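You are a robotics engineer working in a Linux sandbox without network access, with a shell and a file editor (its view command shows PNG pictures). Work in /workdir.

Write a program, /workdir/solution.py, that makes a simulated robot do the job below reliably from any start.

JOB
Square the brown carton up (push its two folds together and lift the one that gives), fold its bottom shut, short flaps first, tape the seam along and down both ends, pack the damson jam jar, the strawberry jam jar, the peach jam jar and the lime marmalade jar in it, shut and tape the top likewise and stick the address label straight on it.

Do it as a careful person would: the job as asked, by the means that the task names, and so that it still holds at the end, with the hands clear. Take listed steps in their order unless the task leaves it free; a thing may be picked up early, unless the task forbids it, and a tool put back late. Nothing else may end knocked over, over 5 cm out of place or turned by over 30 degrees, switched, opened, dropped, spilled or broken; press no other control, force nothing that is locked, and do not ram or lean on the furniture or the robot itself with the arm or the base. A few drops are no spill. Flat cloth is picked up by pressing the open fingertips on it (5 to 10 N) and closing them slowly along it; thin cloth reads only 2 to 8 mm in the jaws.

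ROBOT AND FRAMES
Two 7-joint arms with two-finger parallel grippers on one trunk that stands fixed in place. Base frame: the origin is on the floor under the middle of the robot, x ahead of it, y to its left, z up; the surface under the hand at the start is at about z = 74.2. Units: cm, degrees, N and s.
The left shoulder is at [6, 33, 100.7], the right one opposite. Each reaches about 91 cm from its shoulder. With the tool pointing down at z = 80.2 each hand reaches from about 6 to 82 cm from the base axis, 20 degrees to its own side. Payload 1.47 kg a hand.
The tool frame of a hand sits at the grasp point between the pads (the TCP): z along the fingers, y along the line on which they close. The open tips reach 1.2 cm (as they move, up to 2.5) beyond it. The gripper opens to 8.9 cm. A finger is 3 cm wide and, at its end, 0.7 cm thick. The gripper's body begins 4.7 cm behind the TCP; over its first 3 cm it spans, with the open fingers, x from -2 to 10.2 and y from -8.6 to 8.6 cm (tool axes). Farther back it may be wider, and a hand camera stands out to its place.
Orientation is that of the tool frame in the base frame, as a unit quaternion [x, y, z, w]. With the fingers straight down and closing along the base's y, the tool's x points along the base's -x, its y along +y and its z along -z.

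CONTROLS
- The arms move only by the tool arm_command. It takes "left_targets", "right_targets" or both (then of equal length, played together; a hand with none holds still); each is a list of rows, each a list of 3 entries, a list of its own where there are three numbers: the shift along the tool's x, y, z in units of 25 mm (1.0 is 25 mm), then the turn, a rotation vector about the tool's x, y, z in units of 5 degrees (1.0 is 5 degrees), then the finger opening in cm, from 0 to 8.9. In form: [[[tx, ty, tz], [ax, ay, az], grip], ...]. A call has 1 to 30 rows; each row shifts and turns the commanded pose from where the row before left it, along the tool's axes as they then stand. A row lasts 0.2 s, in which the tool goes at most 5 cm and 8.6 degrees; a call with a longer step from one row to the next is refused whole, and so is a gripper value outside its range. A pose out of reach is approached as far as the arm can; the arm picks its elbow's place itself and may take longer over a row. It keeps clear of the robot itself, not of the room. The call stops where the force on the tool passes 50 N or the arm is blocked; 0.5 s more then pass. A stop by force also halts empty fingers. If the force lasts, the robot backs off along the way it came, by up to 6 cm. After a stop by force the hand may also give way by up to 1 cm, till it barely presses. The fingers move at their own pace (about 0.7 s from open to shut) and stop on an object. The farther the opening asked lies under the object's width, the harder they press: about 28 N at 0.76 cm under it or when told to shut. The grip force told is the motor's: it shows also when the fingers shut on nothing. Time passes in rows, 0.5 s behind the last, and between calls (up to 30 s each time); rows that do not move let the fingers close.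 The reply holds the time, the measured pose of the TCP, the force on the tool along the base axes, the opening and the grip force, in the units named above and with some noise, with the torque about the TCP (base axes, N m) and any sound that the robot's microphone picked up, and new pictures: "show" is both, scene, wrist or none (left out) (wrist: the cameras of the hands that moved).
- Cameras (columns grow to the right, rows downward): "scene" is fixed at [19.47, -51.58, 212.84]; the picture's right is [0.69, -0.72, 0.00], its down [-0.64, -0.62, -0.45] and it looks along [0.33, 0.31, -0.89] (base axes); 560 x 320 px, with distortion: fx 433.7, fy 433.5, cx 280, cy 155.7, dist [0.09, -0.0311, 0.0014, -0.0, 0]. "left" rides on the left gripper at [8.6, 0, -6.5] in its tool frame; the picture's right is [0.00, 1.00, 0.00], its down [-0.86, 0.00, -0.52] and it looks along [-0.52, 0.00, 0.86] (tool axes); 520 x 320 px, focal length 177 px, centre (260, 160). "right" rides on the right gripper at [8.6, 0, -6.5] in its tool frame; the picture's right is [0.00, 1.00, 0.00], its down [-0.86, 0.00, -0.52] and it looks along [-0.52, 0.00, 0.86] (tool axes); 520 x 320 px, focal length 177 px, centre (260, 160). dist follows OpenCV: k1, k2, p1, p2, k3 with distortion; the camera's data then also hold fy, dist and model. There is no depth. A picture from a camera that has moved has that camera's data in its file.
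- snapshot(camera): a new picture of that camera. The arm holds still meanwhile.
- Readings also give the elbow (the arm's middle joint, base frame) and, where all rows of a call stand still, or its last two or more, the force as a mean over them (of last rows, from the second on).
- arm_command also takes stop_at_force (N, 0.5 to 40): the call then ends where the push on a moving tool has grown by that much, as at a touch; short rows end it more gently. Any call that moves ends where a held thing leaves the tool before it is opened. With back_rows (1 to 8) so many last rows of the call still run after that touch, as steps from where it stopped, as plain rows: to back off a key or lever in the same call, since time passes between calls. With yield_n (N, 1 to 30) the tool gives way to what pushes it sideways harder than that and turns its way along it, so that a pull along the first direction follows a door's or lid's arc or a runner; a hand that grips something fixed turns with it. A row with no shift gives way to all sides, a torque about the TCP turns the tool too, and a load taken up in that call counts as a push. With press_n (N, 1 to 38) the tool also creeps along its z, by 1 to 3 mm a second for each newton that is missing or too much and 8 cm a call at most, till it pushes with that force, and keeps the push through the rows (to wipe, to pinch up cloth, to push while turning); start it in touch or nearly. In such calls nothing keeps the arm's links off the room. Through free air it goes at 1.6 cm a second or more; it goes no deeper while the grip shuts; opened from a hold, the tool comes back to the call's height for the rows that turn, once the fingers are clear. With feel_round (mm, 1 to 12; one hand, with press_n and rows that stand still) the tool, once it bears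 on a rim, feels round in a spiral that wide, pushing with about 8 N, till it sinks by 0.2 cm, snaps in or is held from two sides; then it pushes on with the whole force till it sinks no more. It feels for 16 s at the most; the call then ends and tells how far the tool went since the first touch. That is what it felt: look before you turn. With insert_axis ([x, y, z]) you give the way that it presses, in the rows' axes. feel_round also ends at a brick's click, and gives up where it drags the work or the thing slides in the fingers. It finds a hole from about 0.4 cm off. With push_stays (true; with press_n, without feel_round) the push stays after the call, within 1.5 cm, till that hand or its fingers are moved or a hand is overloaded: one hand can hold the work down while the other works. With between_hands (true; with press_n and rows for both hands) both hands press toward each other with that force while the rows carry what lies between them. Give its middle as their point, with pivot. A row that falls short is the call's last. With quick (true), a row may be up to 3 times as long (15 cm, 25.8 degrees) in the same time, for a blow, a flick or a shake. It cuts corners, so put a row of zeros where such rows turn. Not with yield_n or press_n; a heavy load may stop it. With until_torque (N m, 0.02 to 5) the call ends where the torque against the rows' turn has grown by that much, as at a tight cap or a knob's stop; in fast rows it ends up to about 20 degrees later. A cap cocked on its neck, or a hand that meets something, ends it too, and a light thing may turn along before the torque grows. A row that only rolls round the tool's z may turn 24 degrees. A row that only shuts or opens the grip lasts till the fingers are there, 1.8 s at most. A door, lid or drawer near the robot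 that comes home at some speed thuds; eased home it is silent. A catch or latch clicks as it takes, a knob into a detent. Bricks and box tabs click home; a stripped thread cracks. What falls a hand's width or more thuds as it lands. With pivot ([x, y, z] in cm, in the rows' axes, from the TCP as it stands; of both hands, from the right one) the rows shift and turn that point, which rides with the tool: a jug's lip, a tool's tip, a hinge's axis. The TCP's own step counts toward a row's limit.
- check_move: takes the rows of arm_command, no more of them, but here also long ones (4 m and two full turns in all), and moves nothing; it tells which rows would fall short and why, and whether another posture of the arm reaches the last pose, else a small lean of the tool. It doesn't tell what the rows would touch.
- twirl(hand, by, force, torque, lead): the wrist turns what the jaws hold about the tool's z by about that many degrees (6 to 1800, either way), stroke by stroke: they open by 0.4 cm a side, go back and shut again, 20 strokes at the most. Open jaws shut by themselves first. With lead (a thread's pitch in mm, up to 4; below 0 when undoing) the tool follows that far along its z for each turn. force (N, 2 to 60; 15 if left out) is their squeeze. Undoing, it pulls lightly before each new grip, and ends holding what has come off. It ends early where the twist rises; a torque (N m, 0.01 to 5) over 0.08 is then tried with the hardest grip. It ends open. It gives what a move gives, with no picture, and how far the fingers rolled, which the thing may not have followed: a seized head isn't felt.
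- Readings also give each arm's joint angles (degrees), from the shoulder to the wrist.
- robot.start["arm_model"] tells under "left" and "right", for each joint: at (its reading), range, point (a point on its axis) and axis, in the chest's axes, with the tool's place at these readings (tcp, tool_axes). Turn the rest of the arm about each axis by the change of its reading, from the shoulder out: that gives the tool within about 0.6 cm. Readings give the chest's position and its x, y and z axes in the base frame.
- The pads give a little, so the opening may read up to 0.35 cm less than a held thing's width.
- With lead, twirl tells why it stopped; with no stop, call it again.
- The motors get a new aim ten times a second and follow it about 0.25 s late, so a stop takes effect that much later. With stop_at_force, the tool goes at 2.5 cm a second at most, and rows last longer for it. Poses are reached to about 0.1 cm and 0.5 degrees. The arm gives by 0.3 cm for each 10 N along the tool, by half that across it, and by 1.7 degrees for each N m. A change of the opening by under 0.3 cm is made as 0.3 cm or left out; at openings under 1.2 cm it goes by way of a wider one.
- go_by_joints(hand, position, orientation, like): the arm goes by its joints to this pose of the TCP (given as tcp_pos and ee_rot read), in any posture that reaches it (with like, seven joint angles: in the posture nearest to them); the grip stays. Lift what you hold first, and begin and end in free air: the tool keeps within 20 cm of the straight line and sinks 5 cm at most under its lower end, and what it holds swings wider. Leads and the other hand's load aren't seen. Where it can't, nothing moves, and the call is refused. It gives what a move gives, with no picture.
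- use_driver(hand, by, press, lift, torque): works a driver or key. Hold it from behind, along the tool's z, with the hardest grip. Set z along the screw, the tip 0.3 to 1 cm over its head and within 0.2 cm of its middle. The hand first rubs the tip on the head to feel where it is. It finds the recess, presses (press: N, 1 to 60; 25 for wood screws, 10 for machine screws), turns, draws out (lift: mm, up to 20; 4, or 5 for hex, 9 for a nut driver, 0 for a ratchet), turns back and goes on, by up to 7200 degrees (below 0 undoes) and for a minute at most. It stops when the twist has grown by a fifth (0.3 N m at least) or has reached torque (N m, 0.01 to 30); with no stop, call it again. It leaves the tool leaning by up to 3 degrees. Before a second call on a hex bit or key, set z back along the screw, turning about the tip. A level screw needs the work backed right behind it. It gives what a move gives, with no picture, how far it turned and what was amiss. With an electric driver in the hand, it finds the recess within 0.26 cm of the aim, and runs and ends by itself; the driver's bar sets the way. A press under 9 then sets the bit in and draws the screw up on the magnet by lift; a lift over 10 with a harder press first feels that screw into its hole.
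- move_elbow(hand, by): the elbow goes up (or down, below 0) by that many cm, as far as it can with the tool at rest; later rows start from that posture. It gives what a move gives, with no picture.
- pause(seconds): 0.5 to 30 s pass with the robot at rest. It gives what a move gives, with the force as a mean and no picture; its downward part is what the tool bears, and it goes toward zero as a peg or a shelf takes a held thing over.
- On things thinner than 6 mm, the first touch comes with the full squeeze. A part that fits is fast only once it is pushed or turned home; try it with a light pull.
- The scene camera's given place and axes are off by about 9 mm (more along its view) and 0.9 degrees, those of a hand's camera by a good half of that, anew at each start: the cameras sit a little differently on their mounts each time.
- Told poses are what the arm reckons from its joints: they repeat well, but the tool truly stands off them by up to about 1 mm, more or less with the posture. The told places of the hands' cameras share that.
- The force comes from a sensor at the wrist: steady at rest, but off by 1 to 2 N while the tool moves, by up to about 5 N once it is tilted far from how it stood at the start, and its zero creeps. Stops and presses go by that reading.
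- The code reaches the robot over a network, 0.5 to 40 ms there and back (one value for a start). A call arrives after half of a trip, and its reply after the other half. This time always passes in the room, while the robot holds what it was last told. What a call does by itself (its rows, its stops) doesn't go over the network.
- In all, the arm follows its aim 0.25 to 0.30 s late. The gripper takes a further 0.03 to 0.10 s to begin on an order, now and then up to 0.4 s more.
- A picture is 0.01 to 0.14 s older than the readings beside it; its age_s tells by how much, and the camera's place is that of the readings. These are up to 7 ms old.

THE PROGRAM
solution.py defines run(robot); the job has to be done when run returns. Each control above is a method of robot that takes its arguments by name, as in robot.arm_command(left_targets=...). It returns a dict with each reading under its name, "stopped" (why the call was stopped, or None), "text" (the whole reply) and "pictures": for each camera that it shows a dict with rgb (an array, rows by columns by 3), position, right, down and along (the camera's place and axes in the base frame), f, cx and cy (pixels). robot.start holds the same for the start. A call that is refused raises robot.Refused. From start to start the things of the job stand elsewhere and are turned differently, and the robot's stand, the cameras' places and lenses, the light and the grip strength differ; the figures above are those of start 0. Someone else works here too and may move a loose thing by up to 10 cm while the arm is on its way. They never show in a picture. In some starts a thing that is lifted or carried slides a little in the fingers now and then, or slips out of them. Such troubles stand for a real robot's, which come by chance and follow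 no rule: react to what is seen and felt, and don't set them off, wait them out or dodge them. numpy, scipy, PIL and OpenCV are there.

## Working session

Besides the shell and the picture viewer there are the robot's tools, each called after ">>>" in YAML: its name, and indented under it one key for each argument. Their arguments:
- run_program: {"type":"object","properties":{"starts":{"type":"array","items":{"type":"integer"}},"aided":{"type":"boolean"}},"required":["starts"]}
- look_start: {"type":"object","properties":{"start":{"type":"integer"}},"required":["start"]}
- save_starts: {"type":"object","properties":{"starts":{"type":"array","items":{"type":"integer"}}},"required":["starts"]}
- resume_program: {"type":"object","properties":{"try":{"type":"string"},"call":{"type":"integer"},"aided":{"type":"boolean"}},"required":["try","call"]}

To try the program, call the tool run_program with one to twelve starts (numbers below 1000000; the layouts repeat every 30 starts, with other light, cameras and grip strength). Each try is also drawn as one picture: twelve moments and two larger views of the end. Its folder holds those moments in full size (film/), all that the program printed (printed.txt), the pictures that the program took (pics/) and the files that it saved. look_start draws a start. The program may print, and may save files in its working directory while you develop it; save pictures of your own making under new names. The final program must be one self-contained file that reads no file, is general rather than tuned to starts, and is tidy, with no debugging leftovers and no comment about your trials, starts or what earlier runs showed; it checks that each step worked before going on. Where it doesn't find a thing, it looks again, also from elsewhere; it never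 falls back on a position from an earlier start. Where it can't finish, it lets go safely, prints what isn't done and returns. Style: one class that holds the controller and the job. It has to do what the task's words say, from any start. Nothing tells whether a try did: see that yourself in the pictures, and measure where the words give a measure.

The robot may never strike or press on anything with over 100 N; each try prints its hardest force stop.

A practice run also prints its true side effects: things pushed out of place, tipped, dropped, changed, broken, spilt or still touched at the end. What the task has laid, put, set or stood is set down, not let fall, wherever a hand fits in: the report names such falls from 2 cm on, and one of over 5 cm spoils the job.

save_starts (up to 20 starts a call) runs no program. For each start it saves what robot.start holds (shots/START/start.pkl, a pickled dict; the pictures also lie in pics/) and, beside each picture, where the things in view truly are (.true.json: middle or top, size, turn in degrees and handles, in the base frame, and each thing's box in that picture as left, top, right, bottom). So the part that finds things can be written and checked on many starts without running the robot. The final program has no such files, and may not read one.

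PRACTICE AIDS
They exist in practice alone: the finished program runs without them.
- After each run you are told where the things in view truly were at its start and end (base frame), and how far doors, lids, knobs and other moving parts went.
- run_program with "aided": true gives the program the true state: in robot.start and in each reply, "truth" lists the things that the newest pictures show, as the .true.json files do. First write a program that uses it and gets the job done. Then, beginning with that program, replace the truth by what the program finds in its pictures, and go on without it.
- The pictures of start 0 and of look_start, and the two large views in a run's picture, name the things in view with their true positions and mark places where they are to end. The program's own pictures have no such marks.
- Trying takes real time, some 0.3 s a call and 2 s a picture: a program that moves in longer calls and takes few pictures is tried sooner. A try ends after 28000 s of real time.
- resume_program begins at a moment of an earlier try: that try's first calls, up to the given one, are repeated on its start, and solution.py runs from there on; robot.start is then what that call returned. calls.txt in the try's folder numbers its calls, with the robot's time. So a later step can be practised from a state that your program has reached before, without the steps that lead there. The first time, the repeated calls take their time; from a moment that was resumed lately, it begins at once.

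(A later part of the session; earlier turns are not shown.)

```bash
cd /workdir && cat dev/p3_box.py
```

```text
    # ---------------------------------------------------------------- places

    def at(self, s, t, h):
        return self.middle + s * self.u + t * self.v + h * Z

    def set_carton(self, place, u, state):
        self.middle = np.array([place[0], place[1], MAT_TOP + MIDDLE_HEIGHT[state]])
        self.u, self.v = u, np.cross(Z, u)

    def turning_place(self):
        """Where both hands reach the carton's ends all through a turn."""
        return np.array([np.clip(57, self.mat[0] - 7, self.mat[0] + 1), min(self.mat[1] + 7, -13), 0])

    def working_place(self):
        """Place and direction of the carton that suit the left hand's hold and the right hand's pass with the gun."""
        x = np.clip(60, self.mat[0] - 6.5, self.mat[0] + 4)
        place = np.array([x, np.clip(-21, self.mat[1] - 4, self.mat[1] + 7), 0])
        return place, heading(bearing(place - SHOULDER['right']) - 66)

    # ---------------------------------------------------------------- squaring up and turning

    def lay_out(self):
        """Slide the flat carton, under two fingertips, to where both hands can get at its folds."""
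        goal = np.array([np.clip(57, self.mat[0] - 7, self.mat[0] - 1), self.mat[1] - 3.7, self.middle[2]])
        for _ in range(4):
            if np.linalg.norm(self.middle - goal) < 1.3 and abs(bearing(self.v)) < 3:
                return
            touch = by_tips(self.at(0, 0, 0), leaning(X, 0, self.v), 7)
            self.move(right=[moved(touch, 12 * Z), moved(touch, 2 * Z)])
            self.move(right=moved(touch, -Z), stop_at_force=4)
            self.move(right=(np.r_[goal[:2], self.pose('right')[0][2]], DOWN), step=1, turn=3, press_n=6)
            self.shift('right', 6 * Z)
            self.mark('dragged')
            self.set_carton(goal, -Y, 'flat')
            self.find_carton('flat')
        self.need(np.linalg.norm(self.middle - goal) < 3, 'the flat carton would not slide into place')

    def square_up(self):
        """Push the folds together, lift the right one, and fold the walls over till they stay square."""
        u, v = self.u, self.v

        back = np.interp(np.linalg.norm((self.middle - SHOULDER['left'])[:2]), [76, 90], [0, 25])

        def left_axes(tilt):
            return turned(u, back * np.interp(tilt, [8, 40], [1, 0.6])) @ leaning(-u, tilt, v)

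        def squeeze(force, rows, lift=0.0):
            self.move(left=(None,), right=(self.pose('right')[0] + lift * Z,), rows=rows, press_n=force,
                      between_hands=True)

        start = {hand: by_tips(self.at(-SIDE[hand] * (FLAT_HALF_LENGTH + 1.7), 0, 0.9), axes)
                 for hand, axes in (('left', left_axes(8)), ('right', leaning(-u, 3, v)))}
        self.move(**{hand: [moved(pose, 14 * Z), pose] for hand, pose in start.items()})
        for hand in HANDS:
            self.shift(hand, -3 * Z, stop_at_force=3)
            self.shift(hand, 0.1 * Z)
        self.mark('floor')
        squeeze(12, 8)
        squeeze(12, 4, lift=1)
        squeeze(22, 5)
        squeeze(22, 8, lift=3)
        self.mark('lifted')
        squeeze(7, 8)
        self.mark('eased')
        stop = self.tips('left')
        hinge = stop + (2 * HALF_LENGTH + 0.9) * u
        hinge[2] = MAT_TOP + CARD
        first = np.degrees(np.arcsin((self.tips('right')[2] + 0.75 - hinge[2]) / (2 * HALF_WIDTH)))

        def slide(angle):
            return u * np.interp(angle, [25, 70], [0, 7])

        def on_fold(angle, off=0.0):
            axes = leaning(u, np.interp(angle, [20, 60, 85, 135], [-3, 10, 5, -30]), v)
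            fold = hinge + slide(angle) + (2 * HALF_WIDTH + off) * (cos(angle) * u + sin(angle) * Z)
            return by_tips(fold + 0.95 * axes[:, 1] + np.interp(angle, [20, 50], [0.75, 1.4]) * axes[:, 2], axes)

        angles = np.linspace(first, 86, 13)[1:]
        self.move(left=[by_tips(stop + slide(a), left_axes(np.interp(a, [35, 85], [8, 40]))) for a in angles],
                  right=[on_fold(a) for a in angles])
        self.mark('arc')
        self.move(left=[(self.pose('left')[0] - 3 * u + 14 * Z,), (self.pose('left')[0] - 14 * u + 24 * Z,)])
        self.move(right=[on_fold(a) for a in np.linspace(90, 131, 11)], on=True)
        self.mark('over')
        self.call('pause', seconds=8)
        way = [on_fold(*step) for step in ((126, 0.6), (122, 1), (118, 1.4), (114, 1.8), (110, 2.4), (106, 3.2))]
        self.move(right=way + [moved(way[-1], 3 * u + 10 * Z)], on=True)
        self.mark('released')
        self.set_carton(hinge + slide(90) - (HALF_LENGTH + 1.5) * u, u, 'lying')
        self.find_carton('lying')

    def turn_carton(self, hold, state, carry):
        """Take the carton between the hands and turn it a quarter, its near side going up.

        `hold` is the (t, h) of the points on its ends, and `carry` how high they are carried.
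        """
        def clamp(point, u, roll, gap):
            v = np.cross(Z, u)
            out, poses = cos(roll) * Z + sin(roll) * v, {}
            for hand in HANDS:
                axes = tool_axes(SIDE[hand] * cos(40) * u - sin(40) * out, cos(roll) * v - sin(roll) * Z)
                pad = 0.7 * axes[:, 1] * np.sign(axes[:, 1] @ out)
                poses[hand] = by_tips(point - SIDE[hand] * gap * u - pad, axes)
            return poses

        def both(poses, **options):
            return self.move(**{hand: [pose[hand] for pose in poses] for hand in HANDS}, **options)

        point, u, half = self.at(0, *hold), self.u, HALF_LENGTH + CARD
        both([clamp(point + 14 * Z, u, -70, half + 4), clamp(point, u, -70, half + 2.5)])
        both([clamp(point, u, -70, half + 0.3)], step=0.6)
        self.move(left=(None,), right=(None,), rows=8, press_n=10, between_hands=True)
        self.mark('clamped')
        slack = [self.pose(hand)[0] - pose[0] for hand, pose in clamp(point, u, -70, half).items()]
        point, half = point + (slack[0] + slack[1]) / 2, half + (slack[1] - slack[0]) @ u / 2
        self.set_carton(self.turning_place(), -Y, state)
        end = self.at(0, hold[1], -hold[0])
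        way = [clamp(np.r_[(point + (end - point) * f)[:2], MAT_TOP + carry], unit(u + (self.u - u) * f), 90 * f - 70, half)
               for f in np.linspace(0, 1, 13)]
        both(way, step=2, press_n=10, between_hands=True)
        self.mark('turned')
        both([clamp(end + 0.3 * Z, self.u, 20, half)], step=2, press_n=10, between_hands=True)
        both([clamp(end - 0.4 * Z, self.u, 20, half)], step=0.3)
        self.mark('down')
        both([clamp(end, self.u, 20, half + 3)], step=0.8)
        both([clamp(end + 16 * Z - 5 * X, self.u, 0, half + 4)])
        for hand in HANDS:
            self.rest(hand)

    def swivel(self, state):
        """Drag the open carton by its near long flap to the working place."""
        place, u = self.working_place()
        start, first = self.middle, self.u

        def on_flap(f, lift, opening):
            along = unit(first + (u - first) * f)
            middle = np.r_[(start + (place - start) * f)[:2], start[2]]
            tips = middle - (HALF_WIDTH + CARD / 2) * np.cross(Z, along) + (7.6 + lift) * Z
            return by_tips(tips, leaning(X, 0, along))[:2] + (opening,)

        self.move(right=[on_flap(0, 9, 4), on_flap(0, 0, 4)])
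        self.grip('right', 0)
        self.mark('pinched')
        self.move(right=[on_flap(f, 0, 0) for f in np.linspace(0, 1, 9)], step=1.5, turn=5)
        self.grip('right', 4)
        self.shift('right', 9 * Z)
        self.set_carton(place, u, state)
        self.find_carton(state)

    # ---------------------------------------------------------------- flaps

    @staticmethod
    def against_flap(hinge, out, axes, angle, radius):
        """Shut fingers on a flap that stands `angle` from upright, to fold it away from the side `out`."""
        along, face = cos(angle) * Z - sin(angle) * out, cos(angle) * out + sin(angle) * Z
        flat = np.degrees(np.arctan2(-axes[2, 2], -axes[:, 2] @ out))
        radius = min(5.6, radius + 1.5 * (1 - cos(angle - flat)) * np.sign(flat - angle))
        return by_tips(hinge + radius * along + face * (CARD + 1.5 * abs(face @ axes[:, 0]) + 0.7 * abs(face @ axes[:, 1])),
                       axes)

    def pinching_flap(self, side, angle, opening, back=0.0):
        """The left hand on the left end of the far (1) or near (-1) long flap."""
        out = side * self.v
        along, face = cos(angle) * Z - sin(angle) * out, cos(angle) * out + sin(angle) * Z
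        axes = tool_axes(sin(60) * self.u - cos(60) * along, along)
        tips = self.at(-7, side * HALF_WIDTH, LONG_HINGE) + CARD / 2 * face + 4.9 * along
        return by_tips(tips - back * axes[:, 2], axes)[:2] + (opening,)

    def fold_short_flaps(self, over):
        """Fold both short flaps in at once, and so far that they stay low when let go."""
        u = self.u
        back = np.interp(np.linalg.norm((self.middle - SHOULDER['right'])[:2]), [55, 61], [5, 16])
        axes = {'left': leaning(-u, 40, u), 'right': leaning(-self.v, back, u)}

        def way(hand, angles):
            hinge = self.at(-SIDE[hand] * HALF_LENGTH, 5 * sin(back) * (hand == 'right'), SHORT_HINGE)
            return [self.against_flap(hinge, -SIDE[hand] * u, axes[hand], angle, 4.6) for angle in angles]

        self.go('left', moved(way('left', [-18])[0], 10 * Z - 8 * u), LEFT_ELBOW_OUT)
        self.mark('elbow out')
        self.move(**{hand: [moved(way(hand, [-18])[0], 5.5 * Z)] + way(hand, [-18]) for hand in HANDS})
        self.mark('short ready')
        self.move(**{hand: way(hand, np.linspace(0, over, 9)) for hand in HANDS}, step=1.2)
        self.mark('short over')
        self.call('pause', seconds=20)
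        self.move(**{hand: way(hand, over - np.arange(15, 61, 15)) for hand in HANDS}, step=1.5, on=True)
        self.move(left=(self.pose('left')[0] + 10 * Z - 8 * u + 6 * self.v,), right=(self.pose('right')[0] + 6 * Z,))
        self.mark('short released')

    def fold_long_flaps(self, splay):
        """Fold the long flaps over the short ones; the left hand ends holding all four down."""
        u, v = self.u, self.v

        def on_short_flaps(height, opening):
            return by_tips(self.at(0, -2.4, LONG_HINGE + height), leaning(u, 0, -v), opening)

        def on_near_flap(s, angle):
            return self.against_flap(self.at(s, -HALF_WIDTH, LONG_HINGE), -v, leaning(-v, 25, -v), angle, 4.9)

        def on_long_flaps(angle):
            axes = leaning(-u, 50, Z)
            t, h = HALF_WIDTH - 5.2 * sin(angle) + CARD * cos(angle), LONG_HINGE + 5.2 * cos(angle) + CARD * sin(angle)
            return by_tips(self.at(-6, 0, h) + 1.5 * axes[:, 0], axes, min(8.9, 2 * t))

        ready = self.pinching_flap(1, -splay, 4, back=7)
        self.move(left=[moved(ready, 5 * Z), ready], right=[on_short_flaps(10, 8.9), on_short_flaps(4.5, 8.9)])
        self.move(right=[on_short_flaps(3, 8.9), on_short_flaps(1.5, 8.2), on_short_flaps(-0.4, 7.6)], step=1)
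        self.mark('shorts held')
        self.move(left=self.pinching_flap(1, -splay, 4), step=2)
        self.grip('left', 0)
        self.mark('pinched')
        self.move(left=[self.pinching_flap(1, angle, 0) for angle in np.linspace(-splay, 56, 9)[1:]], turn=5)
        self.mark('far flap')
        self.move(right=on_short_flaps(2, 7.6), step=1)
        ready = on_near_flap(-2, -20 - splay)
        self.move(right=[on_short_flaps(10, 7.6), moved(ready, 8 * Z), ready])
        self.mark('near ready')
        self.move(right=[on_near_flap(-2, angle) for angle in np.arange(75, -splay - 1, -15)[::-1]], step=1.2)
        self.mark('near flap')
        self.move(right=[on_near_flap(-2, angle) for angle in (60, 45, 25)]
                  + [on_near_flap(4.5, angle) for angle in (25, 45, 60, 75, 90, 96)], step=1.5, on=True)
        self.mark('near held')
        self.move(left=[self.pinching_flap(1, angle, 0) for angle in (48, 40, 30)], turn=5, on=True)
        self.grip('left', 2.5)
        self.move(left=self.pinching_flap(1, 30, 2.5, back=6), step=2)
        self.move(left=[moved(on_long_flaps(20), 4 * Z), on_long_flaps(20)])
        free = self.force('left')
        self.mark('over')
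        self.move(left=[on_long_flaps(angle) for angle in (30, 45, 60, 75, 90, 93)], step=0.6, hold=2)
        self.mark('hold')
        self.shift('right', 12 * Z - 10 * v)
        self.bear('left', -18 * Z, free)
        self.mark('shut')

    def splay_long_flaps(self):
        """Bend the long flaps outward to make room for the gripper."""
        def on_far_flap(angle):
            hinge = self.at(1, HALF_WIDTH + CARD, LONG_HINGE)
            return self.against_flap(hinge, -self.v, leaning(-self.v, 25, self.v), angle, 4.9)

        ready = self.pinching_flap(-1, 0, 4, back=7)
        self.move(left=[moved(ready, 5 * Z), ready], right=[moved(on_far_flap(-18), 9 * Z), on_far_flap(-18)])
        self.move(left=self.pinching_flap(-1, 0, 4), step=2)
        self.grip('left', 0)
        self.mark('splay pinched')
        angles = np.linspace(0, 75, 7)
        self.move(left=[self.pinching_flap(-1, -a, 0) for a in angles], right=[on_far_flap(a) for a in angles],
                  step=1.2, turn=5)
        self.mark('splayed')
        self.call('pause', seconds=3)
        angles = (60, 45, 30)
        self.move(left=[self.pinching_flap(-1, -a, 0) for a in angles], right=[on_far_flap(a - 5) for a in angles],
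                  step=1.5, turn=5, on=True)
        self.grip('left', 3)
        self.move(left=[self.pinching_flap(-1, -30, 3, back=7), moved(self.pinching_flap(-1, -30, 3, back=7), 12 * Z)],
                  right=(self.pose('right')[0] + 10 * Z - 2 * self.v,))
        self.rest('left')
        self.find_carton('upright', splay=30)
```

```bash
cd /workdir && cat dev/p4_tape.py dev/p6_run.py dev/truth.py dev/x1.py dev/x2.py dev/b.sh dev/l.sh dev/m.sh
```

```text
    # ---------------------------------------------------------------- taping

    def holding_gun(self, s, h, tilt):
        """The right hand's pose with the roller at s along the seam, h above the lid, and the handle tilted ahead."""
        axes = tool_axes(self.v, sin(tilt) * self.u - cos(tilt) * Z) @ self.gun_axes.T
        return self.at(s, 0, LID + h) - axes @ self.roller, axes, 0.0

    def on_gun(self, lift, opening):
        middle, yaw = self.gun_home
        return middle + turned(Z, yaw) @ GUN_GRIP + lift * Z, turned(Z, yaw) @ DOWN @ turned(Y, GUN_LEAN), opening

    def over_gun(self):
        """The gun hanging nose down above its place."""
        return self.on_gun(22, 0)[0] - 4 * X, leaning(-X, 10, X), 0.0

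    def take_gun(self):
        self.rest('right')
        self.find_gun()
        self.move(right=self.on_gun(5, 6.5))
        self.move(right=self.on_gun(0, 6.5), step=1.5)
        self.mark('at gun')
        self.grip('right', 0)
        self.mark('gun gripped')
        self.held = 'tape gun'
        self.move(right=[self.on_gun(5, 0), self.over_gun()])
        self.find_gun_in_hand()
        self.mark('gun level')

    def put_gun_back(self):
        self.move(right=[self.over_gun(), self.on_gun(7, 0), self.on_gun(2.5, 0)])
        self.held = None
        self.move(right=self.on_gun(0, 0), step=0.7, hold=2)
        self.mark('gun down')
        self.grip('right', 6.5)
        self.move(right=[self.on_gun(7, 6.5), self.over_gun()[:2]])

    def roller_place(self):
        position, axes = self.pose('right')
        place = position + axes @ self.roller - self.at(0, 0, LID)
        return np.array([place @ self.u, place[2]])

    def roll_to(self, place, tilt, side, force, free):
        """Roll the gun to a place (s, h), pressed on card that faces at the angle `side` from u.

        Gives the card's push on the roller, along u and upward.
        """
        face = cos(side) * self.u + sin(side) * Z
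        pose = self.holding_gun(*place, tilt)
        across = np.cross(self.v, pose[1] @ self.roller)
        give = ARM_GIVE * face + WRIST_GIVE * across * (across @ face)
        self.move(right=moved(pose, -force * give), step=0.5, turn=3, hold=1, on=True)
        push = self.force('right') - free
        self.mark('roll %.1f %.1f %d %d' % (*place, tilt, side) + ' f=%.1f,%.1f' % (push @ self.u, push[2]))
        return np.array([push @ self.u, push[2]])

    def roll_along(self, side, stations, force, free):
        """Roll over a flat face of the carton through stations (s or h, tilt)."""
        face = np.array([cos(side), sin(side)])
        for station, tilt in stations:
            for _ in range(5):
                place = np.where(abs(face) > 0.5, self.roller_place(), station)
                bears = self.roll_to(place, tilt, side, force, free) @ face > 0.45 * force
                if bears:
                    break
            self.need(bears, 'the roller does not bear on the carton')

    def roll_round(self, first, tilts, force, free):
        """Feel round an edge, from the face at the angle `first` to the next one."""
        side, step = first, 0.4
        for _ in range(25):
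            place = self.roller_place() + step * np.array([-sin(side), cos(side)])
            push = self.roll_to(place, np.interp(side - first, [0, 90], tilts), side, force, free)
            if np.linalg.norm(push) < 0.3 * force:
                side, step = min(side + 20, first + 90), 0
                continue
            side, step = np.clip((bearing(push) + 95) % 360 - 90, first, first + 90), 0.4
            if side > first + 80:
                return
        self.need(False, 'the roller did not find the edge of the carton')

    def tape_seam(self):
        """Roll the tape up the right end, along the seam and down the left end, and cut it there."""
        u, v, gun = self.u, self.v, self.holding_gun
        wall = HALF_LENGTH + CARD + ROLLER_RADIUS
        self.move(right=[gun(wall + 8, 7, 25), gun(wall + 3, 4, 3)], turn=6)
        self.move(right=[gun(wall + 2, -5.5, 3), gun(wall + 1.3, -5.5, 3)], step=2, hold=2)
        free = self.force('right')
        self.roll_along(0, [(h, 3) for h in (-5.5, -5.5, -4, -2.5, -1)], 5, free)
        middle = self.roller_place()[0] - wall
        self.roll_round(0, (3, 18), 6, free)
        self.roll_along(90, [(s, 18) for s in (8.5, 6.5, 4.5, 2.5)], 9, free)
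        self.mark('half way')
        axes = tool_axes(0.76 * u - 0.38 * v - 0.53 * Z, v)
        anchor = by_tips(self.at(-6, 6.1, LID + 0.9), axes)
        self.move(left=[(self.pose('left')[0] + 2.5 * Z - 1.5 * u,), moved(anchor, 3 * Z), moved(anchor, 0.4 * Z)], step=3, hold=2)
        self.bear('left', -18 * Z, self.force('left'))
        self.mark('anchored')
        self.roll_along(90, [(middle + s, 26 - 3 * s) for s in (0, -2, -4, -6, -7.5, -8.7)], 8, free)
        self.roll_round(90, (52, 58), 6, free)
        self.roll_along(180, [(h, 58) for h in (-2, -3.5, -5, -6.5)], 5, free)
        self.mark('down near wall')
        self.roll_along(180, [(-6.5, tilt) for tilt in (52, 47, 43, 40, 37)], 5, free)
        self.move(right=[gun(middle - wall - 3, -6.5, 42)], step=1, hold=2, on=True)
        self.mark('cut')
        self.move(left=[moved(anchor, 4 * Z), moved(anchor, 10 * Z - 9 * u + 8 * v)])
        self.move(right=[gun(-wall - 3, 5, 45), gun(wall + 8, 7, 25)])
        self.rest('left')

    # ---------------------------------------------------------------- the job

    def shut_and_tape(self, over, splay):
        self.fold_short_flaps(over)
        self.fold_long_flaps(splay)
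        self.take_gun()
        self.tape_seam()
        self.put_gun_back()

import builtins, pickle
np.set_printoptions(precision=2,suppress=True,linewidth=200)
def log(*a):
    with open('log.txt','a') as f: builtins.print(*a,file=f)
def r1(v): return '['+','.join('%.1f'%x for x in v)+']'
class Dev(CartonPacker):
    ncall=0; verbose=True; shots=0
    def call(s,name,**kw):
        s.ncall+=1; before={h:(s.reading[h+'_joint angles'],s.aim[h]) for h in HANDS}; r=super().call(name,**kw)
        with open('calls.pkl','ab') as f: pickle.dump(dict(n=s.ncall,name=name,kw=kw,before=before,after={k:v for k,v in r.items() if k not in('pictures','truth')}),f)
        if (r['stopped'] and 'as was asked' not in r['stopped']) or 'out of reach' in r['text']:
            log('  !!',s.ncall,(r['stopped'] or '')[:110],[l[:210] for l in r['text'].split('\n') if 'out of reach' in l],[[int(x) for x in s.reading[h+'_joint angles']] for h in HANDS])
            if s.strict and ('passed its limit' in (r['stopped'] or '') or 'blocked' in (r['stopped'] or '')): s.need(False,'hard stop')
        snd=[l for l in r['text'].split('\n') if 'ound' in l or 'heard' in l or 'microphone' in l]
        s.heard=s.heard+[l.replace('heard: ','') for l in snd]
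        return r
    def T(s):
        T=s.reading.get('truth',[]); T=T['things'] if isinstance(T,dict) else T
        return {t['name'].replace('brown carton ',''):t for t in T}
    def mark(s,tag):
        B=np.array([s.u,s.v,Z]); out=[s.ncall,tag]
        if tag.startswith('roll'):
            p,R=s.pose('right'); a,A,_=s.aim['right']; o=s.at(0,0,LID)
            return log(*out,'at',r1((B@(p+R@s.roller-o))[::2]),'aim',r1((B@(a+A@s.roller-o))[::2]),'F'+r1(B@s.force('right')),'LF'+r1(B@s.force('left')),*s.sounds())
        for h in HANDS:
            out+=[h[0].upper()+r1(B@(s.tips(h)-s.middle)),'F'+r1(B@s.force(h)),'w%.1f'%s.opening(h),str([int(x) for x in s.reading[h+'_joint angles']]).replace(' ','')]
        if s.roller is not None and s.opening('right')>1.5 and s.aim['right'][2]==0:
            p,R=s.pose('right'); out+=['roller'+r1(B@(p+R@s.roller-s.at(0,0,LID)))]
        log(*out,*s.sounds())
        if s.verbose and tag in s.peek: s.state()
    heard=[]
    def sounds(s): h,s.heard=s.heard,[]; return h
    peek=(); strict=True
    def state(s,cam='scene'):
        s.call('snapshot',camera=cam); T=s.T(); B=np.array([s.u,s.v,Z])
        nm=lambda n:''.join(w[:2] if w in('back','bottom') else w[0] for w in n.split() if w!='flap')
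        log('     ',' '.join(f"{nm(n)}={t['now']}" for n,t in T.items() if 'now' in t),'|',*[nm(n)+r1(B@(np.array(t['centre'])-s.middle)) for n,t in T.items() if n.endswith(('wall','carton')) or ' jar' in n and np.linalg.norm(np.array(t['centre'])-s.middle)<12],T.get('inside',{}).get('yaw'))
    def keep(s,cam,tag,**more):
        pic=s.call('snapshot',camera=cam)['pictures'][cam]; s.shots+=1
        pickle.dump(dict(pic=pic,truth=s.T(),tag=tag,cam=cam,pose=s.pose(cam) if cam!='scene' else None,w=s.opening(cam) if cam!='scene' else None,box=(s.middle,s.u),**more),open('k%03d_%s.pkl'%(s.ncall,tag.replace(' ','_')),'wb')); return s.T()
    def eye(s,hand,place,down=-X,ahead=14):
        al=cos(ahead)*-Z+sin(ahead)*down; d=unit(down-al*(down@al)); U,_,Vt=np.linalg.svd(np.column_stack([np.cross(d,al),d,al])@CAMERA_AXES.T); R=U@Vt
        s.move(**{hand:(place-R@CAMERA_PLACE,R,8.9)})
    def find_carton(s,state,splay=0,move=True):
        top={'flat':12,'lying':7.4,'on flaps':11.6,'upright':11.6}[state]
        if move: s.eye('right',s.at(0,0,top+22))
        T=s.keep('right','box '+state)
        if state!='flat' and not('left wall' in T and 'right wall' in T): T={**s.keep('scene','scene'),**T}
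        if state!='flat' and not('left wall' in T and 'right wall' in T): T={**s.keep('left','left'),**T}
        old=s.middle,s.u
        if state=='flat':
            t=T['inside']; u=heading(t['yaw']); c=np.array(t['top'])+4*np.cross(Z,u)+7*u
        elif 'left wall' in T and 'right wall' in T:
            l,r=np.array(T['left wall']['centre']),np.array(T['right wall']['centre']); c=(l+r)/2; u=unit((r-l)*[1,1,0])
        else:
            t=T['inside']; u=heading(t['yaw']); c=np.array(t['top'])+(4*np.cross(Z,u)*(1 if abs(t['top'][2]-81.6)<1 and (np.array(t['top'])-s.middle)@s.v<0 else -1) if state=='lying' else 0); log('   (from inside)')
        if u@s.u<0: u=-u
        s.set_carton(c,u,state); log(s.ncall,'found',state,r1(c),'%.1f'%bearing(u),'off',r1(s.middle-old[0]),'%.1f'%(bearing(u)-bearing(old[1])),' '.join(f"{n.split()[0]}={t['now']}" for n,t in T.items() if n.endswith('wall')))
    def survey(s):
        for h in HANDS: s.rest(h)
        s.eye('right',np.array([60,-24,122.])); T=s.keep('right','survey')
        P=s.reading['pictures']['right']; im=P['rgb'].astype(float); m=(im[...,1]>1.25*im[...,0])&(im[...,1]>0.95*im[...,2])
        n,lab,st,_=cv2.connectedComponentsWithStats(cv2.morphologyEx(m.astype(np.uint8),cv2.MORPH_OPEN,np.ones((3,3),np.uint8))); yy,xx=np.nonzero(lab==1+st[1:,4].argmax())
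        d=np.array(P['along'])+np.outer((xx-P['cx'])/P['f'],P['right'])+np.outer((yy-P['cy'])/P['f'],P['down']); q=P['position']+d*((MAT_TOP-P['position'][2])/d[:,2:])
        q=q[np.abs(q-np.median(q,0)).max(1)<40]; lo,hi=np.percentile(q,[0.5,99.5],axis=0); s.mat=(lo+hi)/2; log('mat',r1(s.mat),r1(hi-lo))
        t=T['inside']; u=heading(t['yaw']); s.set_carton(np.array(t['top'])+4*np.cross(Z,u)+7*u,u,'flat'); s.find_carton('flat')
    def find_gun(s):
        if s.gun_home is None: s.gun_home=(np.array([s.mat[0]+2,s.mat[1]-30,GUN_HEIGHT]),0)
        for k in range(2):
            s.move(right=s.over_gun()[:2]+(6.5,)); t=s.keep('right','gun')['red tape gun']
            d=np.array(t['centre'])-t['handles'][0]; new=np.r_[t['centre'][:2],GUN_HEIGHT],bearing(d)-np.degrees(np.arctan2(1.74,9.39)); near=np.linalg.norm(new[0]-s.gun_home[0])<2; s.gun_home=new
            if near: break
        log('gun',r1(s.gun_home[0]),'%.1f'%s.gun_home[1],t['yaw'])
    def find_gun_in_hand(s):
        t=s.keep('right','in hand').get('red tape gun') or s.keep('scene','scene').get('red tape gun')
        p,R=s.pose('right'); c=R.T@(np.array(t['centre'])-p); d=R.T@(np.array(t['centre'])-t['handles'][0])
        sag=np.degrees(np.arctan2(d[2],d[0])); s.gun_axes=turned(Y,-sag); s.roller=c+s.gun_axes@[14.1,5,0]; log('   sag %.1f'%sag,'roller',s.roller)

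def guarded(b,job):
    try: job()
    except Trouble as e: log('GAVE UP',e); print('GAVE UP',e)
def run(robot):
    b=Dev(robot); b.peek=('lifted','arc','released','down','short released','far flap','shut','cut')
    def job():
        b.survey(); b.lay_out(); b.square_up(); b.turn_carton((0,1.4),'on flaps',15.8); b.find_carton('on flaps'); b.swivel('on flaps')
        b.shut_and_tape(118,0); b.rest('left'); b.find_carton('on flaps')
    guarded(b,job)
def run(robot):
    b=Dev(robot); b.mat=np.array([60.8,-17.7,74.2]); b.set_carton([59,-21.8],heading(-54.2),'on flaps'); u,v=b.u,b.v; b.peek=('shut','cut','anchored')
    def job():
        b.shut_and_tape(118,0); b.rest('right')
        b.eye('left',b.at(-24,0,14),down=-u,ahead=-50); b.keep('left','c'); b.rest('left')
        b.eye('right',b.at(0,0,24),down=-v); b.keep('right','d'); b.state()
    guarded(b,job)
#!/bin/bash
cd /workdir; cat dev/p[0-9]_*.py dev/truth.py "$@" > solution.py; python3 -m py_compile solution.py
#!/bin/bash
cd /workdir; for R in $(ls -d runs/* | tail -${1:-1}); do echo $R; cut -c1-${2:-260} $R/log.txt; cat $R/printed.txt | tail -5; done
#!/bin/bash
# montage of the last run's pictures: m.sh cols scale glob...
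cd /workdir; R=$(ls -d runs/* | tail -1); c=$1; s=$2; shift 2; F=""
for g in "$@"; do F="$F $(ls $R/pics/$g 2>/dev/null)"; done; rm -f v/a.png; python3 dev/mont.py v/a.png $c $s $F
```

```bash
cd /workdir && cat dev/dry.py dev/dryjob.py dev/study.py dev/kin.py; cut -c1-220 runs/043_start0/log.txt | tail -60
```

```text
"""Kinematic dry run: dry.py [starts...]; prints reach, joint and clearance trouble per step."""
import glob,sys,pickle,json,os
src=''.join(open(f).read() for f in sorted(glob.glob('/workdir/dev/p[0-9]_*.py'))); exec(src); exec(open('/workdir/dev/kin.py').read())
np.set_printoptions(precision=1,suppress=True,linewidth=200)
def grid(xs,ys,zs): return np.array(np.meshgrid(xs,ys,zs)).reshape(3,-1).T
def hand_points(w):
    r=finger_reach(w); L=5+3.6*w/8.9
    return np.vstack([grid([-1.5,1.5],[-w/2-.7,w/2+.7],[r]),grid([-1.5,1.5],[-w/2-1.2,w/2+1.2],[r-3]),grid([-1.8,1.8],[-L,L],[-4.3,-6]),grid([-2.3,2.3],[-5.2,0,5.2],[-4.7]),
      grid([-3.75,3.75],[-4,0,4],[-9,-14]),grid([7,10.2],[-4.5,0,4.5],[-5.5,-9]),grid([-6],[-2,2],[-9,-12])])
def box_sd(P,c,half,yaw=0):
    q=np.abs((P-c)@turned(Z,yaw))-half; return np.linalg.norm(np.maximum(q,0),axis=1)+np.minimum(q.max(1),0)
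def cyl_sd(P,c,r,h):
    q=np.c_[np.linalg.norm((P-c)[:,:2],axis=1)-r,np.abs(P[:,2]-c[2])-h]; return np.linalg.norm(np.maximum(q,0),axis=1)+np.minimum(q.max(1),0)
class Fake:
    class Refused(Exception): pass
    def __init__(s,k):
        s.start=pickle.load(open(f'/workdir/shots/{k}/start.pkl','rb')); s.T={}
        for f in glob.glob(f'/workdir/shots/{k}/pics/*.true.json'): s.T.update({t['name']:t for t in json.load(open(f))['things']})
        s.arm={h:Arm(s.start['arm_model'][h],np.array(s.start['chest position']),np.array(s.start['chest axes'])) for h in HANDS}
        s.q={h:s.arm[h].q0.copy() for h in HANDS}; s.cmd={h:s.arm[h].fk(s.q[h])[:2] for h in HANDS}; s.w={h:8.88 for h in HANDS}; s.worst={}; s.calls=0; s.time=0
        s.jars={n:np.array(s.T[n]['centre']) for n in JARS if n in s.T}; s.mat=None; s.gun=None
    def note(s,key,v):
        if v<s.worst.get(key,1e9): s.worst[key]=v
    def cloud(s,h):
        p,R,P,A=s.arm[h].fk(s.q[h]); H=p+hand_points(s.w[h])@R.T
        links=np.vstack([np.linspace(P[1],P[3],6),np.linspace(P[3],P[4],8),np.linspace(P[4],P[6],3),np.linspace(P[6],p-14*R[:,2],3)])
        if h=='right' and s.gun is not None and s.w[h]==0:
            G=np.vstack([[[9.3+5.35*cos(a),-2.7+5.35*sin(a),z] for a in range(0,360,30) for z in (-2.6,0,3.2)],grid([19.3],[2.1,4.5],[-2.6,3.2]),grid([-10,-6],[-1,1],[-1.2,1.8])]); H=np.vstack([H,p+G@(R@s.gun).T])
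        return np.vstack([H,links]),np.r_[np.zeros(len(H)),np.full(len(links),4.8)]
    def check(s,hands):
        C={h:s.cloud(h) for h in HANDS}
        for h in hands:
            p,R=s.cmd[h]; a=h[0].upper(); P,r=C[h]; q=np.degrees(s.q[h]); lo,hi=np.degrees(s.arm[h].lo),np.degrees(s.arm[h].hi)
            s.note(a+' reach',reach_left_over(h,(p,R))-2); s.note(a+' near',np.linalg.norm(p-24.7*R[:,2]-SHOULDER[h])-21.5)
            for j in range(7): s.note(a+' J%d'%(j+1),min(q[j]-lo[j],hi[j]-q[j])/5-(5 if j in (0,2,4) else 2 if j==6 else 1))
            if s.mat is None: continue
            on=P[:,0]>s.mat[0]-18-r
            if on.any(): s.note(a+' table',(P[on,2]-r[on]).min()-74+0.7)
            for n,c in s.jars.items(): s.note(a+' '+n.split()[0],(cyl_sd(P,c,2.5,3.1)-r).min()-1.0)
            l=s.T.get('address label')
            if l: s.note(a+' feeder',(box_sd(P,np.array(l['centre'])+[1,0,-3.7],[6.7,5.5,3.8])-r).min()-1.0)
            s.note(a+' board',(((P-s.mat-[18,0,0])@[-0.73,0,0.68])-r).min()-1); s.note(a+' stand',(box_sd(P,s.mat+[33,45,8],[15,25,10])-r).min()-1)
        D=np.linalg.norm(C['left'][0][:,None]-C['right'][0][None],axis=2)-C['left'][1][:,None]-C['right'][1][None]; s.note('arms',D.min()-1.5)
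        if os.environ.get('PAIR') and D.min()<1.5: i,j=np.unravel_index(D.argmin(),D.shape); print(i,len(D),j,D.shape[1],C['left'][0][i],C['right'][0][j],D.min())
    def reply(s):
        r=dict(stopped=None,text='',pictures={}); s.calls+=1
        for h in HANDS:
            r.update({h+'_tcp_pos':s.cmd[h][0],h+'_ee_rot':Rotation.from_matrix(s.cmd[h][1]).as_quat(),h+'_gripper_width':s.w[h],h+'_contact_force':np.zeros(3),h+'_torque':np.zeros(3),h+'_joint angles':np.degrees(s.q[h])})
        return r
    def arm_command(s,**kw):
        T={h:kw[h+'_targets'] for h in HANDS if h+'_targets' in kw}; n=len(next(iter(T.values()))); s.time+=0.2*n+0.5
        for i in range(n):
            for h in T:
                t,a,w=T[h][i]; p,R=s.cmd[h]; assert np.linalg.norm(t)<=2.0001 and (np.linalg.norm(a)*5<=8.6 or np.hypot(a[0],a[1])<1e-6),(t,a); assert 0<=w<=8.9
                s.cmd[h]=p+R@np.array(t)*2.5,R@cv2.Rodrigues(np.radians(np.array(a)*5))[0]; s.w[h]=w
                if h=='right' and w>0: s.gun=None
                s.q[h],e=s.arm[h].ik(*s.cmd[h],s.q[h],iters=12,center=0.15); s.note(h[0].upper()+' ik',(0.02-e)*30)
            if i%2 or i==n-1: s.check(T)
        return s.reply()
    def go_by_joints(s,hand,position,orientation,like):
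        s.cmd[hand]=np.array(position),Rotation.from_quat(orientation).as_matrix(); A=s.arm[hand]; q,e=A.ik(*s.cmd[hand],np.radians(like))
        for k in range(15):
            p,R,P,X_=A.fk(q); n=np.linalg.svd(np.vstack([np.cross(X_,p-P).T/30,X_.T]))[2][-1]; q,e=A.ik(*s.cmd[hand],q+0.5*n*(n@(np.radians(like)-q)))
        q0=s.q[hand]
        for f in np.linspace(0,1,9)[1:]: s.q[hand]=q0+(q-q0)*f; s.check([hand])
        s.time+=3; return s.reply()
    def move_elbow(s,hand,by):
        A=s.arm[hand]
        for k in range(60):
            p,R,P,X_=A.fk(s.q[hand]); n=np.linalg.svd(np.vstack([np.cross(X_,p-P).T/30,X_.T]))[2][-1]; dz=A.fk(s.q[hand]+0.02*n)[2][3,2]-P[3,2]
            if abs(dz)<0.01: break
            s.q[hand]=A.ik(*s.cmd[hand],s.q[hand]+0.05*n*np.sign(dz))[0]
        return s.reply()
    def pause(s,seconds): s.time+=seconds; return s.reply()
    def check_move(s,**kw): return dict(text='')
class Dry(CartonPacker):
    out=None; full=False
    def need(s,c,t): pass
    def bear(s,*a,**k): return True
    def roll_along(s,side,st,f,free): s.move(right=[s.holding_gun(*{0:(11.6,a),90:(a,1.2),180:(-11.6,a)}[side],t) for a,t in st],step=2)
    def roll_round(s,first,t,f,free): s.move(right=s.holding_gun(*{0:(10.4,1.2),90:(-11.6,0)}[first],t[1]))
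    def mark(s,tag):
        bad={k:v for k,v in s.robot.worst.items() if v<0}; s.robot.worst={}
        if bad or s.full: s.out.append((tag,bad,[[int(x) for x in s.reading[h+'_joint angles']] for h in HANDS]))
    def eye(s,hand,place,down=-X,ahead=14):
        al=cos(ahead)*-Z+sin(ahead)*down; d=unit(down-al*(down@al)); U,_,Vt=np.linalg.svd(np.column_stack([np.cross(d,al),d,al])@CAMERA_AXES.T); R=U@Vt
        s.move(**{hand:(place-R@CAMERA_PLACE,R,8.9)})
    def find_carton(s,state,splay=0):
        top={'flat':12,'lying':7.4,'on flaps':11.6,'upright':11.6}[state]; s.eye('right',s.at(0,0,top+22)); s.mark('look '+state)
    def survey(s):
        for h in HANDS: s.rest(h)
        t=s.robot.T['brown carton inside']; u=heading(t['yaw']); s.set_carton(np.array(t['top'])+4*np.cross(Z,u)+7*u,u,'flat')
        l=s.robot.T.get('address label'); s.mat=s.robot.mat=np.r_[(np.array(l['centre'])-[10,31,0] if l else s.middle)[:2],MAT_TOP]; s.robot.worst={}
    def find_gun(s):
        s.gun_home=(np.array([s.mat[0]+2,s.mat[1]-30,GUN_HEIGHT]),np.random.uniform(-10,10)); s.move(right=s.over_gun())
    def find_gun_in_hand(s): s.gun_axes=turned(Y,-GUN_LEAN); s.roller=s.gun_axes@[19.3,3.3,0.3]; s.robot.gun=s.gun_axes
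exec(open(os.environ.get('JOB','/workdir/dev/dryjob.py')).read())
if __name__=='__main__':
    from multiprocessing import Pool
    ks=[int(a) for a in sys.argv[1:]] or range(30)
    def one(k):
        b=Dry(Fake(k)); b.out=[]; b.full=bool(os.environ.get('FULL')); job(b); b.mark('end'); return k,b.mat,b.out,b.robot.calls,b.robot.time
    res=Pool(2).map(one,ks)
    if len(ks)<=2:
        for k,m,out,n,t in res:
            print(k,m,n,'calls %.0f s'%t)
            for tag,bad,q in out: print('  ',tag,{a:round(float(v),1) for a,v in bad.items()},str(q).replace(' ',''))
    else:
        S={}
        for k,m,out,n,t in res:
            for tag,bad,q in out:
                for a,v in bad.items(): S.setdefault((tag,a),{}); S[tag,a][k]=min(v,S[tag,a].get(k,0))
        for (tag,a),d in S.items(): print(tag,'|',a,'| n=%d'%len(d),' '.join('%d:%.1f'%x for x in sorted(d.items(),key=lambda x:x[1])[:5]))
def job(b):
    b.survey()
    for state,over,splay in (('on flaps',118,0),('upright',108,30)):
        if state=='upright': b.robot.jars={}
        b.rest('left'); b.rest('right'); b.set_carton(*b.working_place(),state); b.find_carton(state); b.robot.worst={}
        b.shut_and_tape(over,splay); b.mark('end '+state)
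import sys; sys.argv=['x']; __name__='x'; exec(open('/workdir/dev/dry.py').read())
def swivels(A,p,R,gap=0.35):
    out=[]
    for seed in ([0,10,0,110,0,60,0],[0,10,0,110,0,-60,0],[0,10,0,110,120,60,-100],[0,10,0,110,-120,60,100]):
        q0,e=A.ik(p,R,np.radians(seed),iters=150)
        if e>3e-3: continue
        for sg in (1,-1):
            q=q0.copy(); n0=None
            for k in range(60):
                pp,RR,P,X_=A.fk(q); n=np.linalg.svd(np.vstack([np.cross(X_,pp-P).T/30,X_.T]))[2][-1]; n*=sg*np.sign(n[2]) if n0 is None else np.sign(n@n0); n0=n
                q,e=A.ik(p,R,q+0.1*n)
                if e>3e-3: break
                if all(np.abs(q-o).max()>gap for o in out): out.append(q)
    return out
def track(b):
    g=b.holding_gun
    return [g(14.6,4,3),g(12,-5.5,3),g(11.6,0,3),g(10.4,1.2,18),g(2.5,1.2,18),g(-8.7,1.2,52),g(-11.6,0,58),g(-11.6,-6.5,58),g(-11.6,-6.5,37),g(-14.6,5,45),g(19,7,25)]
if __file__.endswith('study.py'):
  for gam in (45,):
    for beta in (40,54,68):
        b=Dry(Fake(0)); b.out=[]; F=b.robot; A=F.arm['right']; b.set_carton([60,-21],heading(-beta),'on flaps'); b.gun_axes=turned(Y,-gam); b.roller=b.gun_axes@[19.4,3.3,0]; T=track(b); res=[]
        for q0 in swivels(A,*T[0][:2]):
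            b.aim['right']=T[0]; path=b.path({'right':T[1:]},3,6,1,True)['right']; q=q0; Q=[]; E=0; el=[]
            for p,R,_ in path: q,e=A.ik(p,R,q,iters=12,center=0.15); Q.append(np.degrees(q)); E=max(E,e); el.append(A.fk(q)[2][3])
            Q=np.array(Q); el=np.array(el); m=min((Q-np.degrees(A.lo)).min(),(np.degrees(A.hi)-Q).min())
            if E<0.02: res.append((m,Q[0].round(),Q[np.argmax([p[0][1] for p in path])].round(),Q[:,5].min(),Q[:,5].max(),el[:,0].min(),el[:,2].min(),el[:,1].max()))
        res.sort(key=lambda r:-r[0])
        for r in res[:6]: print(gam,beta,'%.0f'%r[0],r[1].astype(int),r[2].astype(int),'J6 %.0f..%.0f elbow xmin %.0f zmin %.0f ymax %.0f'%r[3:])
class Arm:
    def __init__(s,model,chest_p,chest_R):
        s.q0=np.radians(model['at']); s.lo,s.hi=np.radians(model['range']).T
        s.pt=np.array(model['point'])@chest_R+chest_p
        s.ax=np.array([unit(a) for a in model['axis']])@chest_R
        s.p=np.array(model['tcp'])@chest_R+chest_p; s.R=(np.array(model['tool_axes'])@chest_R).T
        u,_,vt=np.linalg.svd(s.R); s.R=u@vt
    def fk(s,q):
        R=np.eye(3); t=np.zeros(3); P=[];A=[]
        for i in range(7):
            P.append(R@s.pt[i]+t); A.append(R@s.ax[i])
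            Q=cv2.Rodrigues(s.ax[i]*(q[i]-s.q0[i]))[0]
            t=t+R@(s.pt[i]-Q@s.pt[i]); R=R@Q
        return R@s.p+t,R@s.R,np.array(P),np.array(A)
    def ik(s,p,R,q,iters=60,center=0.0):
        q=np.array(q,float)
        for it in range(iters):
            pp,RR,P,A=s.fk(q)
            e=np.r_[(p-pp)/30,cv2.Rodrigues(R@RR.T)[0].ravel()]
            err=np.linalg.norm(e)
            if err<5e-4 and it>0: break
            J=np.vstack([np.cross(A,pp-P).T/30,A.T])
            Ji=J.T@np.linalg.inv(J@J.T+2e-4*np.eye(6))
            dq=Ji@e
            if center and it==0: dq+=(np.eye(7)-Ji@J)@(center*(np.maximum(0,s.lo+0.45-q)-np.maximum(0,q-s.hi+0.45)))
            m=np.abs(dq).max(); q=np.clip(q+dq*min(1,0.1/max(m,1e-9)),s.lo,s.hi)
        return q,err
1 elbow out L[-21.4,0.0,19.0] F[0.2,0.2,0.1] w0.0 [-89,20,132,131,-14,23,-3] R[-3.5,-4.7,23.6] F[0.1,-0.4,-0.1] w8.8 [0,-13,13,112,-1,63,14]
2 short ready L[-13.5,-0.1,8.8] F[0.1,0.0,0.1] w0.0 [-81,-16,124,119,61,19,-58] R[13.4,0.5,8.9] F[0.3,-0.4,0.1] w0.0 [-7,24,9,85,0,66,54]
3 short over L[-5.7,0.1,4.6] F[0.3,1.0,4.7] w0.0 [-95,-35,133,101,74,25,-62] R[5.5,0.6,3.5] F[0.1,-1.1,5.4] w0.0 [-3,18,10,103,-1,54,62]
6 short released L[-14.3,5.9,17.1] F[0.4,0.3,0.1] w0.0 [-77,-10,111,113,44,30,-50] R[6.6,0.5,13.8] F[0.2,-0.3,0.3] w0.0 [-3,15,9,89,0,70,60]
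8 shorts held L[-13.2,7.3,13.1] F[0.4,0.1,0.2] w4.0 [-90,-14,124,118,109,23,-110] R[0.0,-2.4,4.3] F[0.0,-1.1,3.4] w7.6 [7,12,3,109,0,58,155]
10 pinched L[-7.0,7.2,9.4] F[0.5,0.1,0.3] w0.4 [-97,-30,128,107,116,30,-106] R[0.0,-2.4,4.3] F[-0.1,-0.5,2.9] w7.6 [7,12,3,109,0,58,155]
11 far flap L[-7.0,3.0,7.6] F[0.4,0.8,2.0] w0.4 [-65,-76,99,107,158,19,-143] R[0.0,-2.4,4.2] F[0.1,-0.4,2.6] w7.6 [7,12,3,109,0,58,155]
13 near ready L[-7.0,3.0,7.5] F[0.1,0.1,3.6] w0.4 [-65,-76,99,107,158,18,-143] R[-1.9,-10.7,9.2] F[0.4,-0.2,0.1] w0.0 [6,-21,-3,145,19,36,134]
14 near flap L[-7.1,3.3,7.5] F[1.8,4.6,2.6] w0.4 [-65,-76,100,107,158,17,-143] R[-2.0,-2.5,6.8] F[0.6,-5.1,4.4] w0.0 [9,-5,0,134,22,30,137]
15 near held L[-7.1,3.2,7.5] F[1.4,3.3,2.9] w0.4 [-65,-76,100,107,158,17,-143] R[4.5,-2.1,5.7] F[-0.6,-2.9,7.8] w0.0 [6,2,-3,127,26,31,127]
19 over L[-4.9,0.1,10.7] F[0.2,0.3,0.0] w8.9 [-87,-36,124,100,91,26,-73] R[4.5,-2.0,5.7] F[0.2,-0.9,6.5] w0.0 [6,2,-3,127,26,31,126]
20 hold L[-5.0,-0.2,6.3] F[0.9,-0.5,7.3] w3.6 [-89,-37,127,102,100,25,-83] R[4.5,-2.0,5.5] F[1.7,0.8,3.1] w0.0 [6,2,-3,127,26,31,126]
25 shut L[-5.0,-0.2,6.0] F[-0.6,-0.7,16.6] w3.6 [-89,-38,127,103,102,25,-85] R[4.4,-12.1,17.3] F[0.7,-0.0,0.0] w0.0 [1,-20,-7,130,17,52,129]
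      lbo=90.0 fbo=90.3 babo=90.3 lw=88.9 baw=91.1 rbo=90.0 lt=0.0 bat=2.1 rw=88.9 | bc[-0.1,-7.1,0.0] lw[-10.5,-0.4,0.0] baw[-0.6,7.2,0.0] rw[9.8,0.7,0.0] -51.0
gun [63.4,-48.3,76.9] 4.7 5.0
31 at gun L[-5.0,-0.2,6.0] F[-0.7,-0.6,16.7] w3.7 [-89,-38,127,103,102,25,-85] R[23.6,-16.1,-10.2] F[1.1,0.1,-0.5] w6.5 [-21,26,2,122,118,16,-138]
32 gun gripped L[-5.0,-0.2,6.0] F[-0.5,-0.5,16.5] w3.7 [-89,-38,127,103,102,25,-85] R[23.7,-15.9,-10.5] F[1.6,0.3,-0.4] w2.2 [-21,26,2,122,118,16,-138]
   sag 46.7 roller [13.26  3.25 14.28]
34 gun level L[-5.0,-0.2,6.0] F[-0.4,-0.4,16.5] w3.7 [-89,-38,127,103,102,25,-85] R[20.9,-20.1,10.9] F[0.1,0.0,-3.9] w2.2 [-12,1,-8,114,4,55,-23] roller[32.4,-9.8,-3.4]
38 roll 12.8 -5.5 3 0 f=-0.1,-0.1 at [11.9,-5.4] aim [12.0,-5.4] F[0.6,0.2,-4.5] LF[-0.3,-0.3,16.7]
39 roll 11.9 -5.5 3 0 f=2.9,0.6 at [11.4,-5.4] aim [11.1,-5.4] F[3.5,0.3,-3.8] LF[-0.6,-0.3,16.8]
40 roll 11.4 -5.5 3 0 f=3.5,0.5 at [11.2,-5.4] aim [10.6,-5.4] F[4.2,0.3,-3.9] LF[-0.7,-0.4,16.9]
41 roll 11.2 -4.0 3 0 f=4.3,-0.3 at [11.1,-4.0] aim [10.4,-3.9] F[5.0,0.2,-4.7] LF[-0.9,-0.4,16.9] rip
42 roll 11.1 -2.5 3 0 f=5.3,-0.2 at [11.0,-2.4] aim [10.3,-2.4] F[6.0,0.4,-4.6] LF[-1.0,-0.4,16.8]
43 roll 11.0 -1.0 3 0 f=5.3,0.4 at [11.0,-0.9] aim [10.2,-0.9] F[6.0,0.1,-4.0] LF[-0.5,-0.1,16.4] rip
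44 roll 11.0 -0.5 3 0 f=5.7,1.0 at [11.0,-0.3] aim [10.1,-0.4] F[6.4,0.1,-3.4] LF[-1.0,-0.3,16.9]
45 roll 10.9 0.1 5 14 f=2.9,4.1 at [10.4,0.4] aim [10.0,0.0] F[3.6,0.2,-0.3] LF[-0.6,-0.3,16.8] rip
46 roll 10.0 0.6 12 59 f=3.7,2.5 at [10.1,0.6] aim [9.5,0.3] F[4.4,0.6,-1.9] LF[-0.7,-0.3,16.8]
47 roll 9.8 0.9 9 39 f=0.9,6.6 at [9.1,1.0] aim [9.1,0.7] F[1.6,0.3,2.2] LF[-0.5,-0.4,16.8]
48 roll 8.5 1.0 18 90 f=1.0,8.0 at [8.6,1.0] aim [8.4,0.6] F[1.7,-0.2,3.6] LF[-0.4,-0.3,16.7]
49 roll 6.5 1.0 18 90 f=1.2,7.7 at [6.6,1.0] aim [6.4,0.6] F[1.9,0.2,3.3] LF[-0.5,-0.3,16.6] rip
50 roll 4.5 1.0 18 90 f=1.0,7.8 at [4.6,1.0] aim [4.4,0.6] F[1.7,0.6,3.4] LF[-0.5,-0.3,16.6] rip
51 roll 2.5 1.0 18 90 f=1.1,8.4 at [2.6,1.0] aim [2.4,0.6] F[1.8,0.3,4.0] LF[-0.3,-0.2,16.7] rip
51 half way L[-5.0,-0.2,6.0] F[-0.3,-0.2,16.7] w3.7 [-89,-38,127,103,103,25,-85] R[0.0,1.6,23.8] F[1.8,0.3,4.0] w2.2 [-6,-17,17,131,24,20,130] roller[2.6,0.2,1.0]
57 anchored L[-6.3,6.3,5.5] F[-0.9,-1.1,25.4] w0.0 [-115,-38,135,98,102,60,-8] R[0.0,1.6,23.8] F[1.7,0.6,3.2] w2.2 [-6,-17,17,131,24,20,130] roller[2.5,0.2,1.0]
      babo=90.3 lw=89.0 fbo=90.3 rbo=90.0 lt=0.0 rw=89.0 ft=-0.7 rt=-0.0 | bc[-0.1,-7.1,0.0] lw[-10.5,-0.3,0.0] rw[9.8,0.7,0.0] -51.0
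59 roll -0.5 1.0 26 90 f=0.9,7.4 at [-0.6,1.0] aim [-0.8,0.6] F[1.5,0.7,3.0] LF[-0.7,-0.8,25.4] rip, rip
60 roll -2.5 1.0 32 90 f=1.2,7.9 at [-2.6,1.0] aim [-2.9,0.5] F[1.9,0.5,3.5] LF[-0.7,-0.7,25.4] rip
61 roll -4.5 1.0 38 90 f=0.4,8.1 at [-4.6,1.0] aim [-4.9,0.4] F[1.0,0.7,3.7] LF[-0.5,-0.5,25.2] rip
62 roll -6.5 1.0 44 90 f=1.0,7.6 at [-6.6,0.9] aim [-7.0,0.3] F[1.7,0.8,3.2] LF[-0.4,-0.5,25.3] rip
63 roll -8.0 0.9 48 90 f=1.3,8.3 at [-8.0,0.9] aim [-8.5,0.2] F[2.0,0.3,3.9] LF[-0.4,-0.6,25.3] rip
64 roll -9.2 0.9 52 90 f=1.6,8.0 at [-9.2,0.8] aim [-9.7,0.1] F[2.3,0.6,3.6] LF[-0.6,-0.5,25.4] rip
65 roll -9.6 0.8 52 90 f=1.2,7.1 at [-9.6,0.8] aim [-10.0,0.2] F[1.9,0.5,2.7] LF[-0.6,-0.5,25.3]
66 roll -10.0 0.8 52 90 f=1.4,6.8 at [-9.8,0.8] aim [-10.3,0.2] F[2.0,0.8,2.4] LF[-0.7,-0.4,25.5]
67 roll -10.2 0.8 52 90 f=1.4,7.5 at [-10.1,0.8] aim [-10.6,0.2] F[2.1,0.3,3.1] LF[-0.6,-0.3,25.3]
68 roll -10.5 0.8 52 90 f=-2.8,5.1 at [-11.1,0.4] aim [-10.8,0.2] F[-2.1,1.0,0.7] LF[-0.3,-0.3,25.3]
69 roll -11.5 0.2 54 123 f=-2.2,0.2 at [-11.7,-0.6] aim [-11.4,-0.2] F[-1.5,0.5,-4.2] LF[0.1,-0.2,25.1] rip
  !! 70  ["right hand out of reach, approached as far as the arm can: row 6 (row 6: the arm would meet the robot's body; short by 0.4 cm and 1.0 degrees)"] [[-115, -38, 135, 98, 102, 60, -8], [-29, -61, 78, 144, 8, 13, 1
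GAVE UP a hand could not reach its place
```

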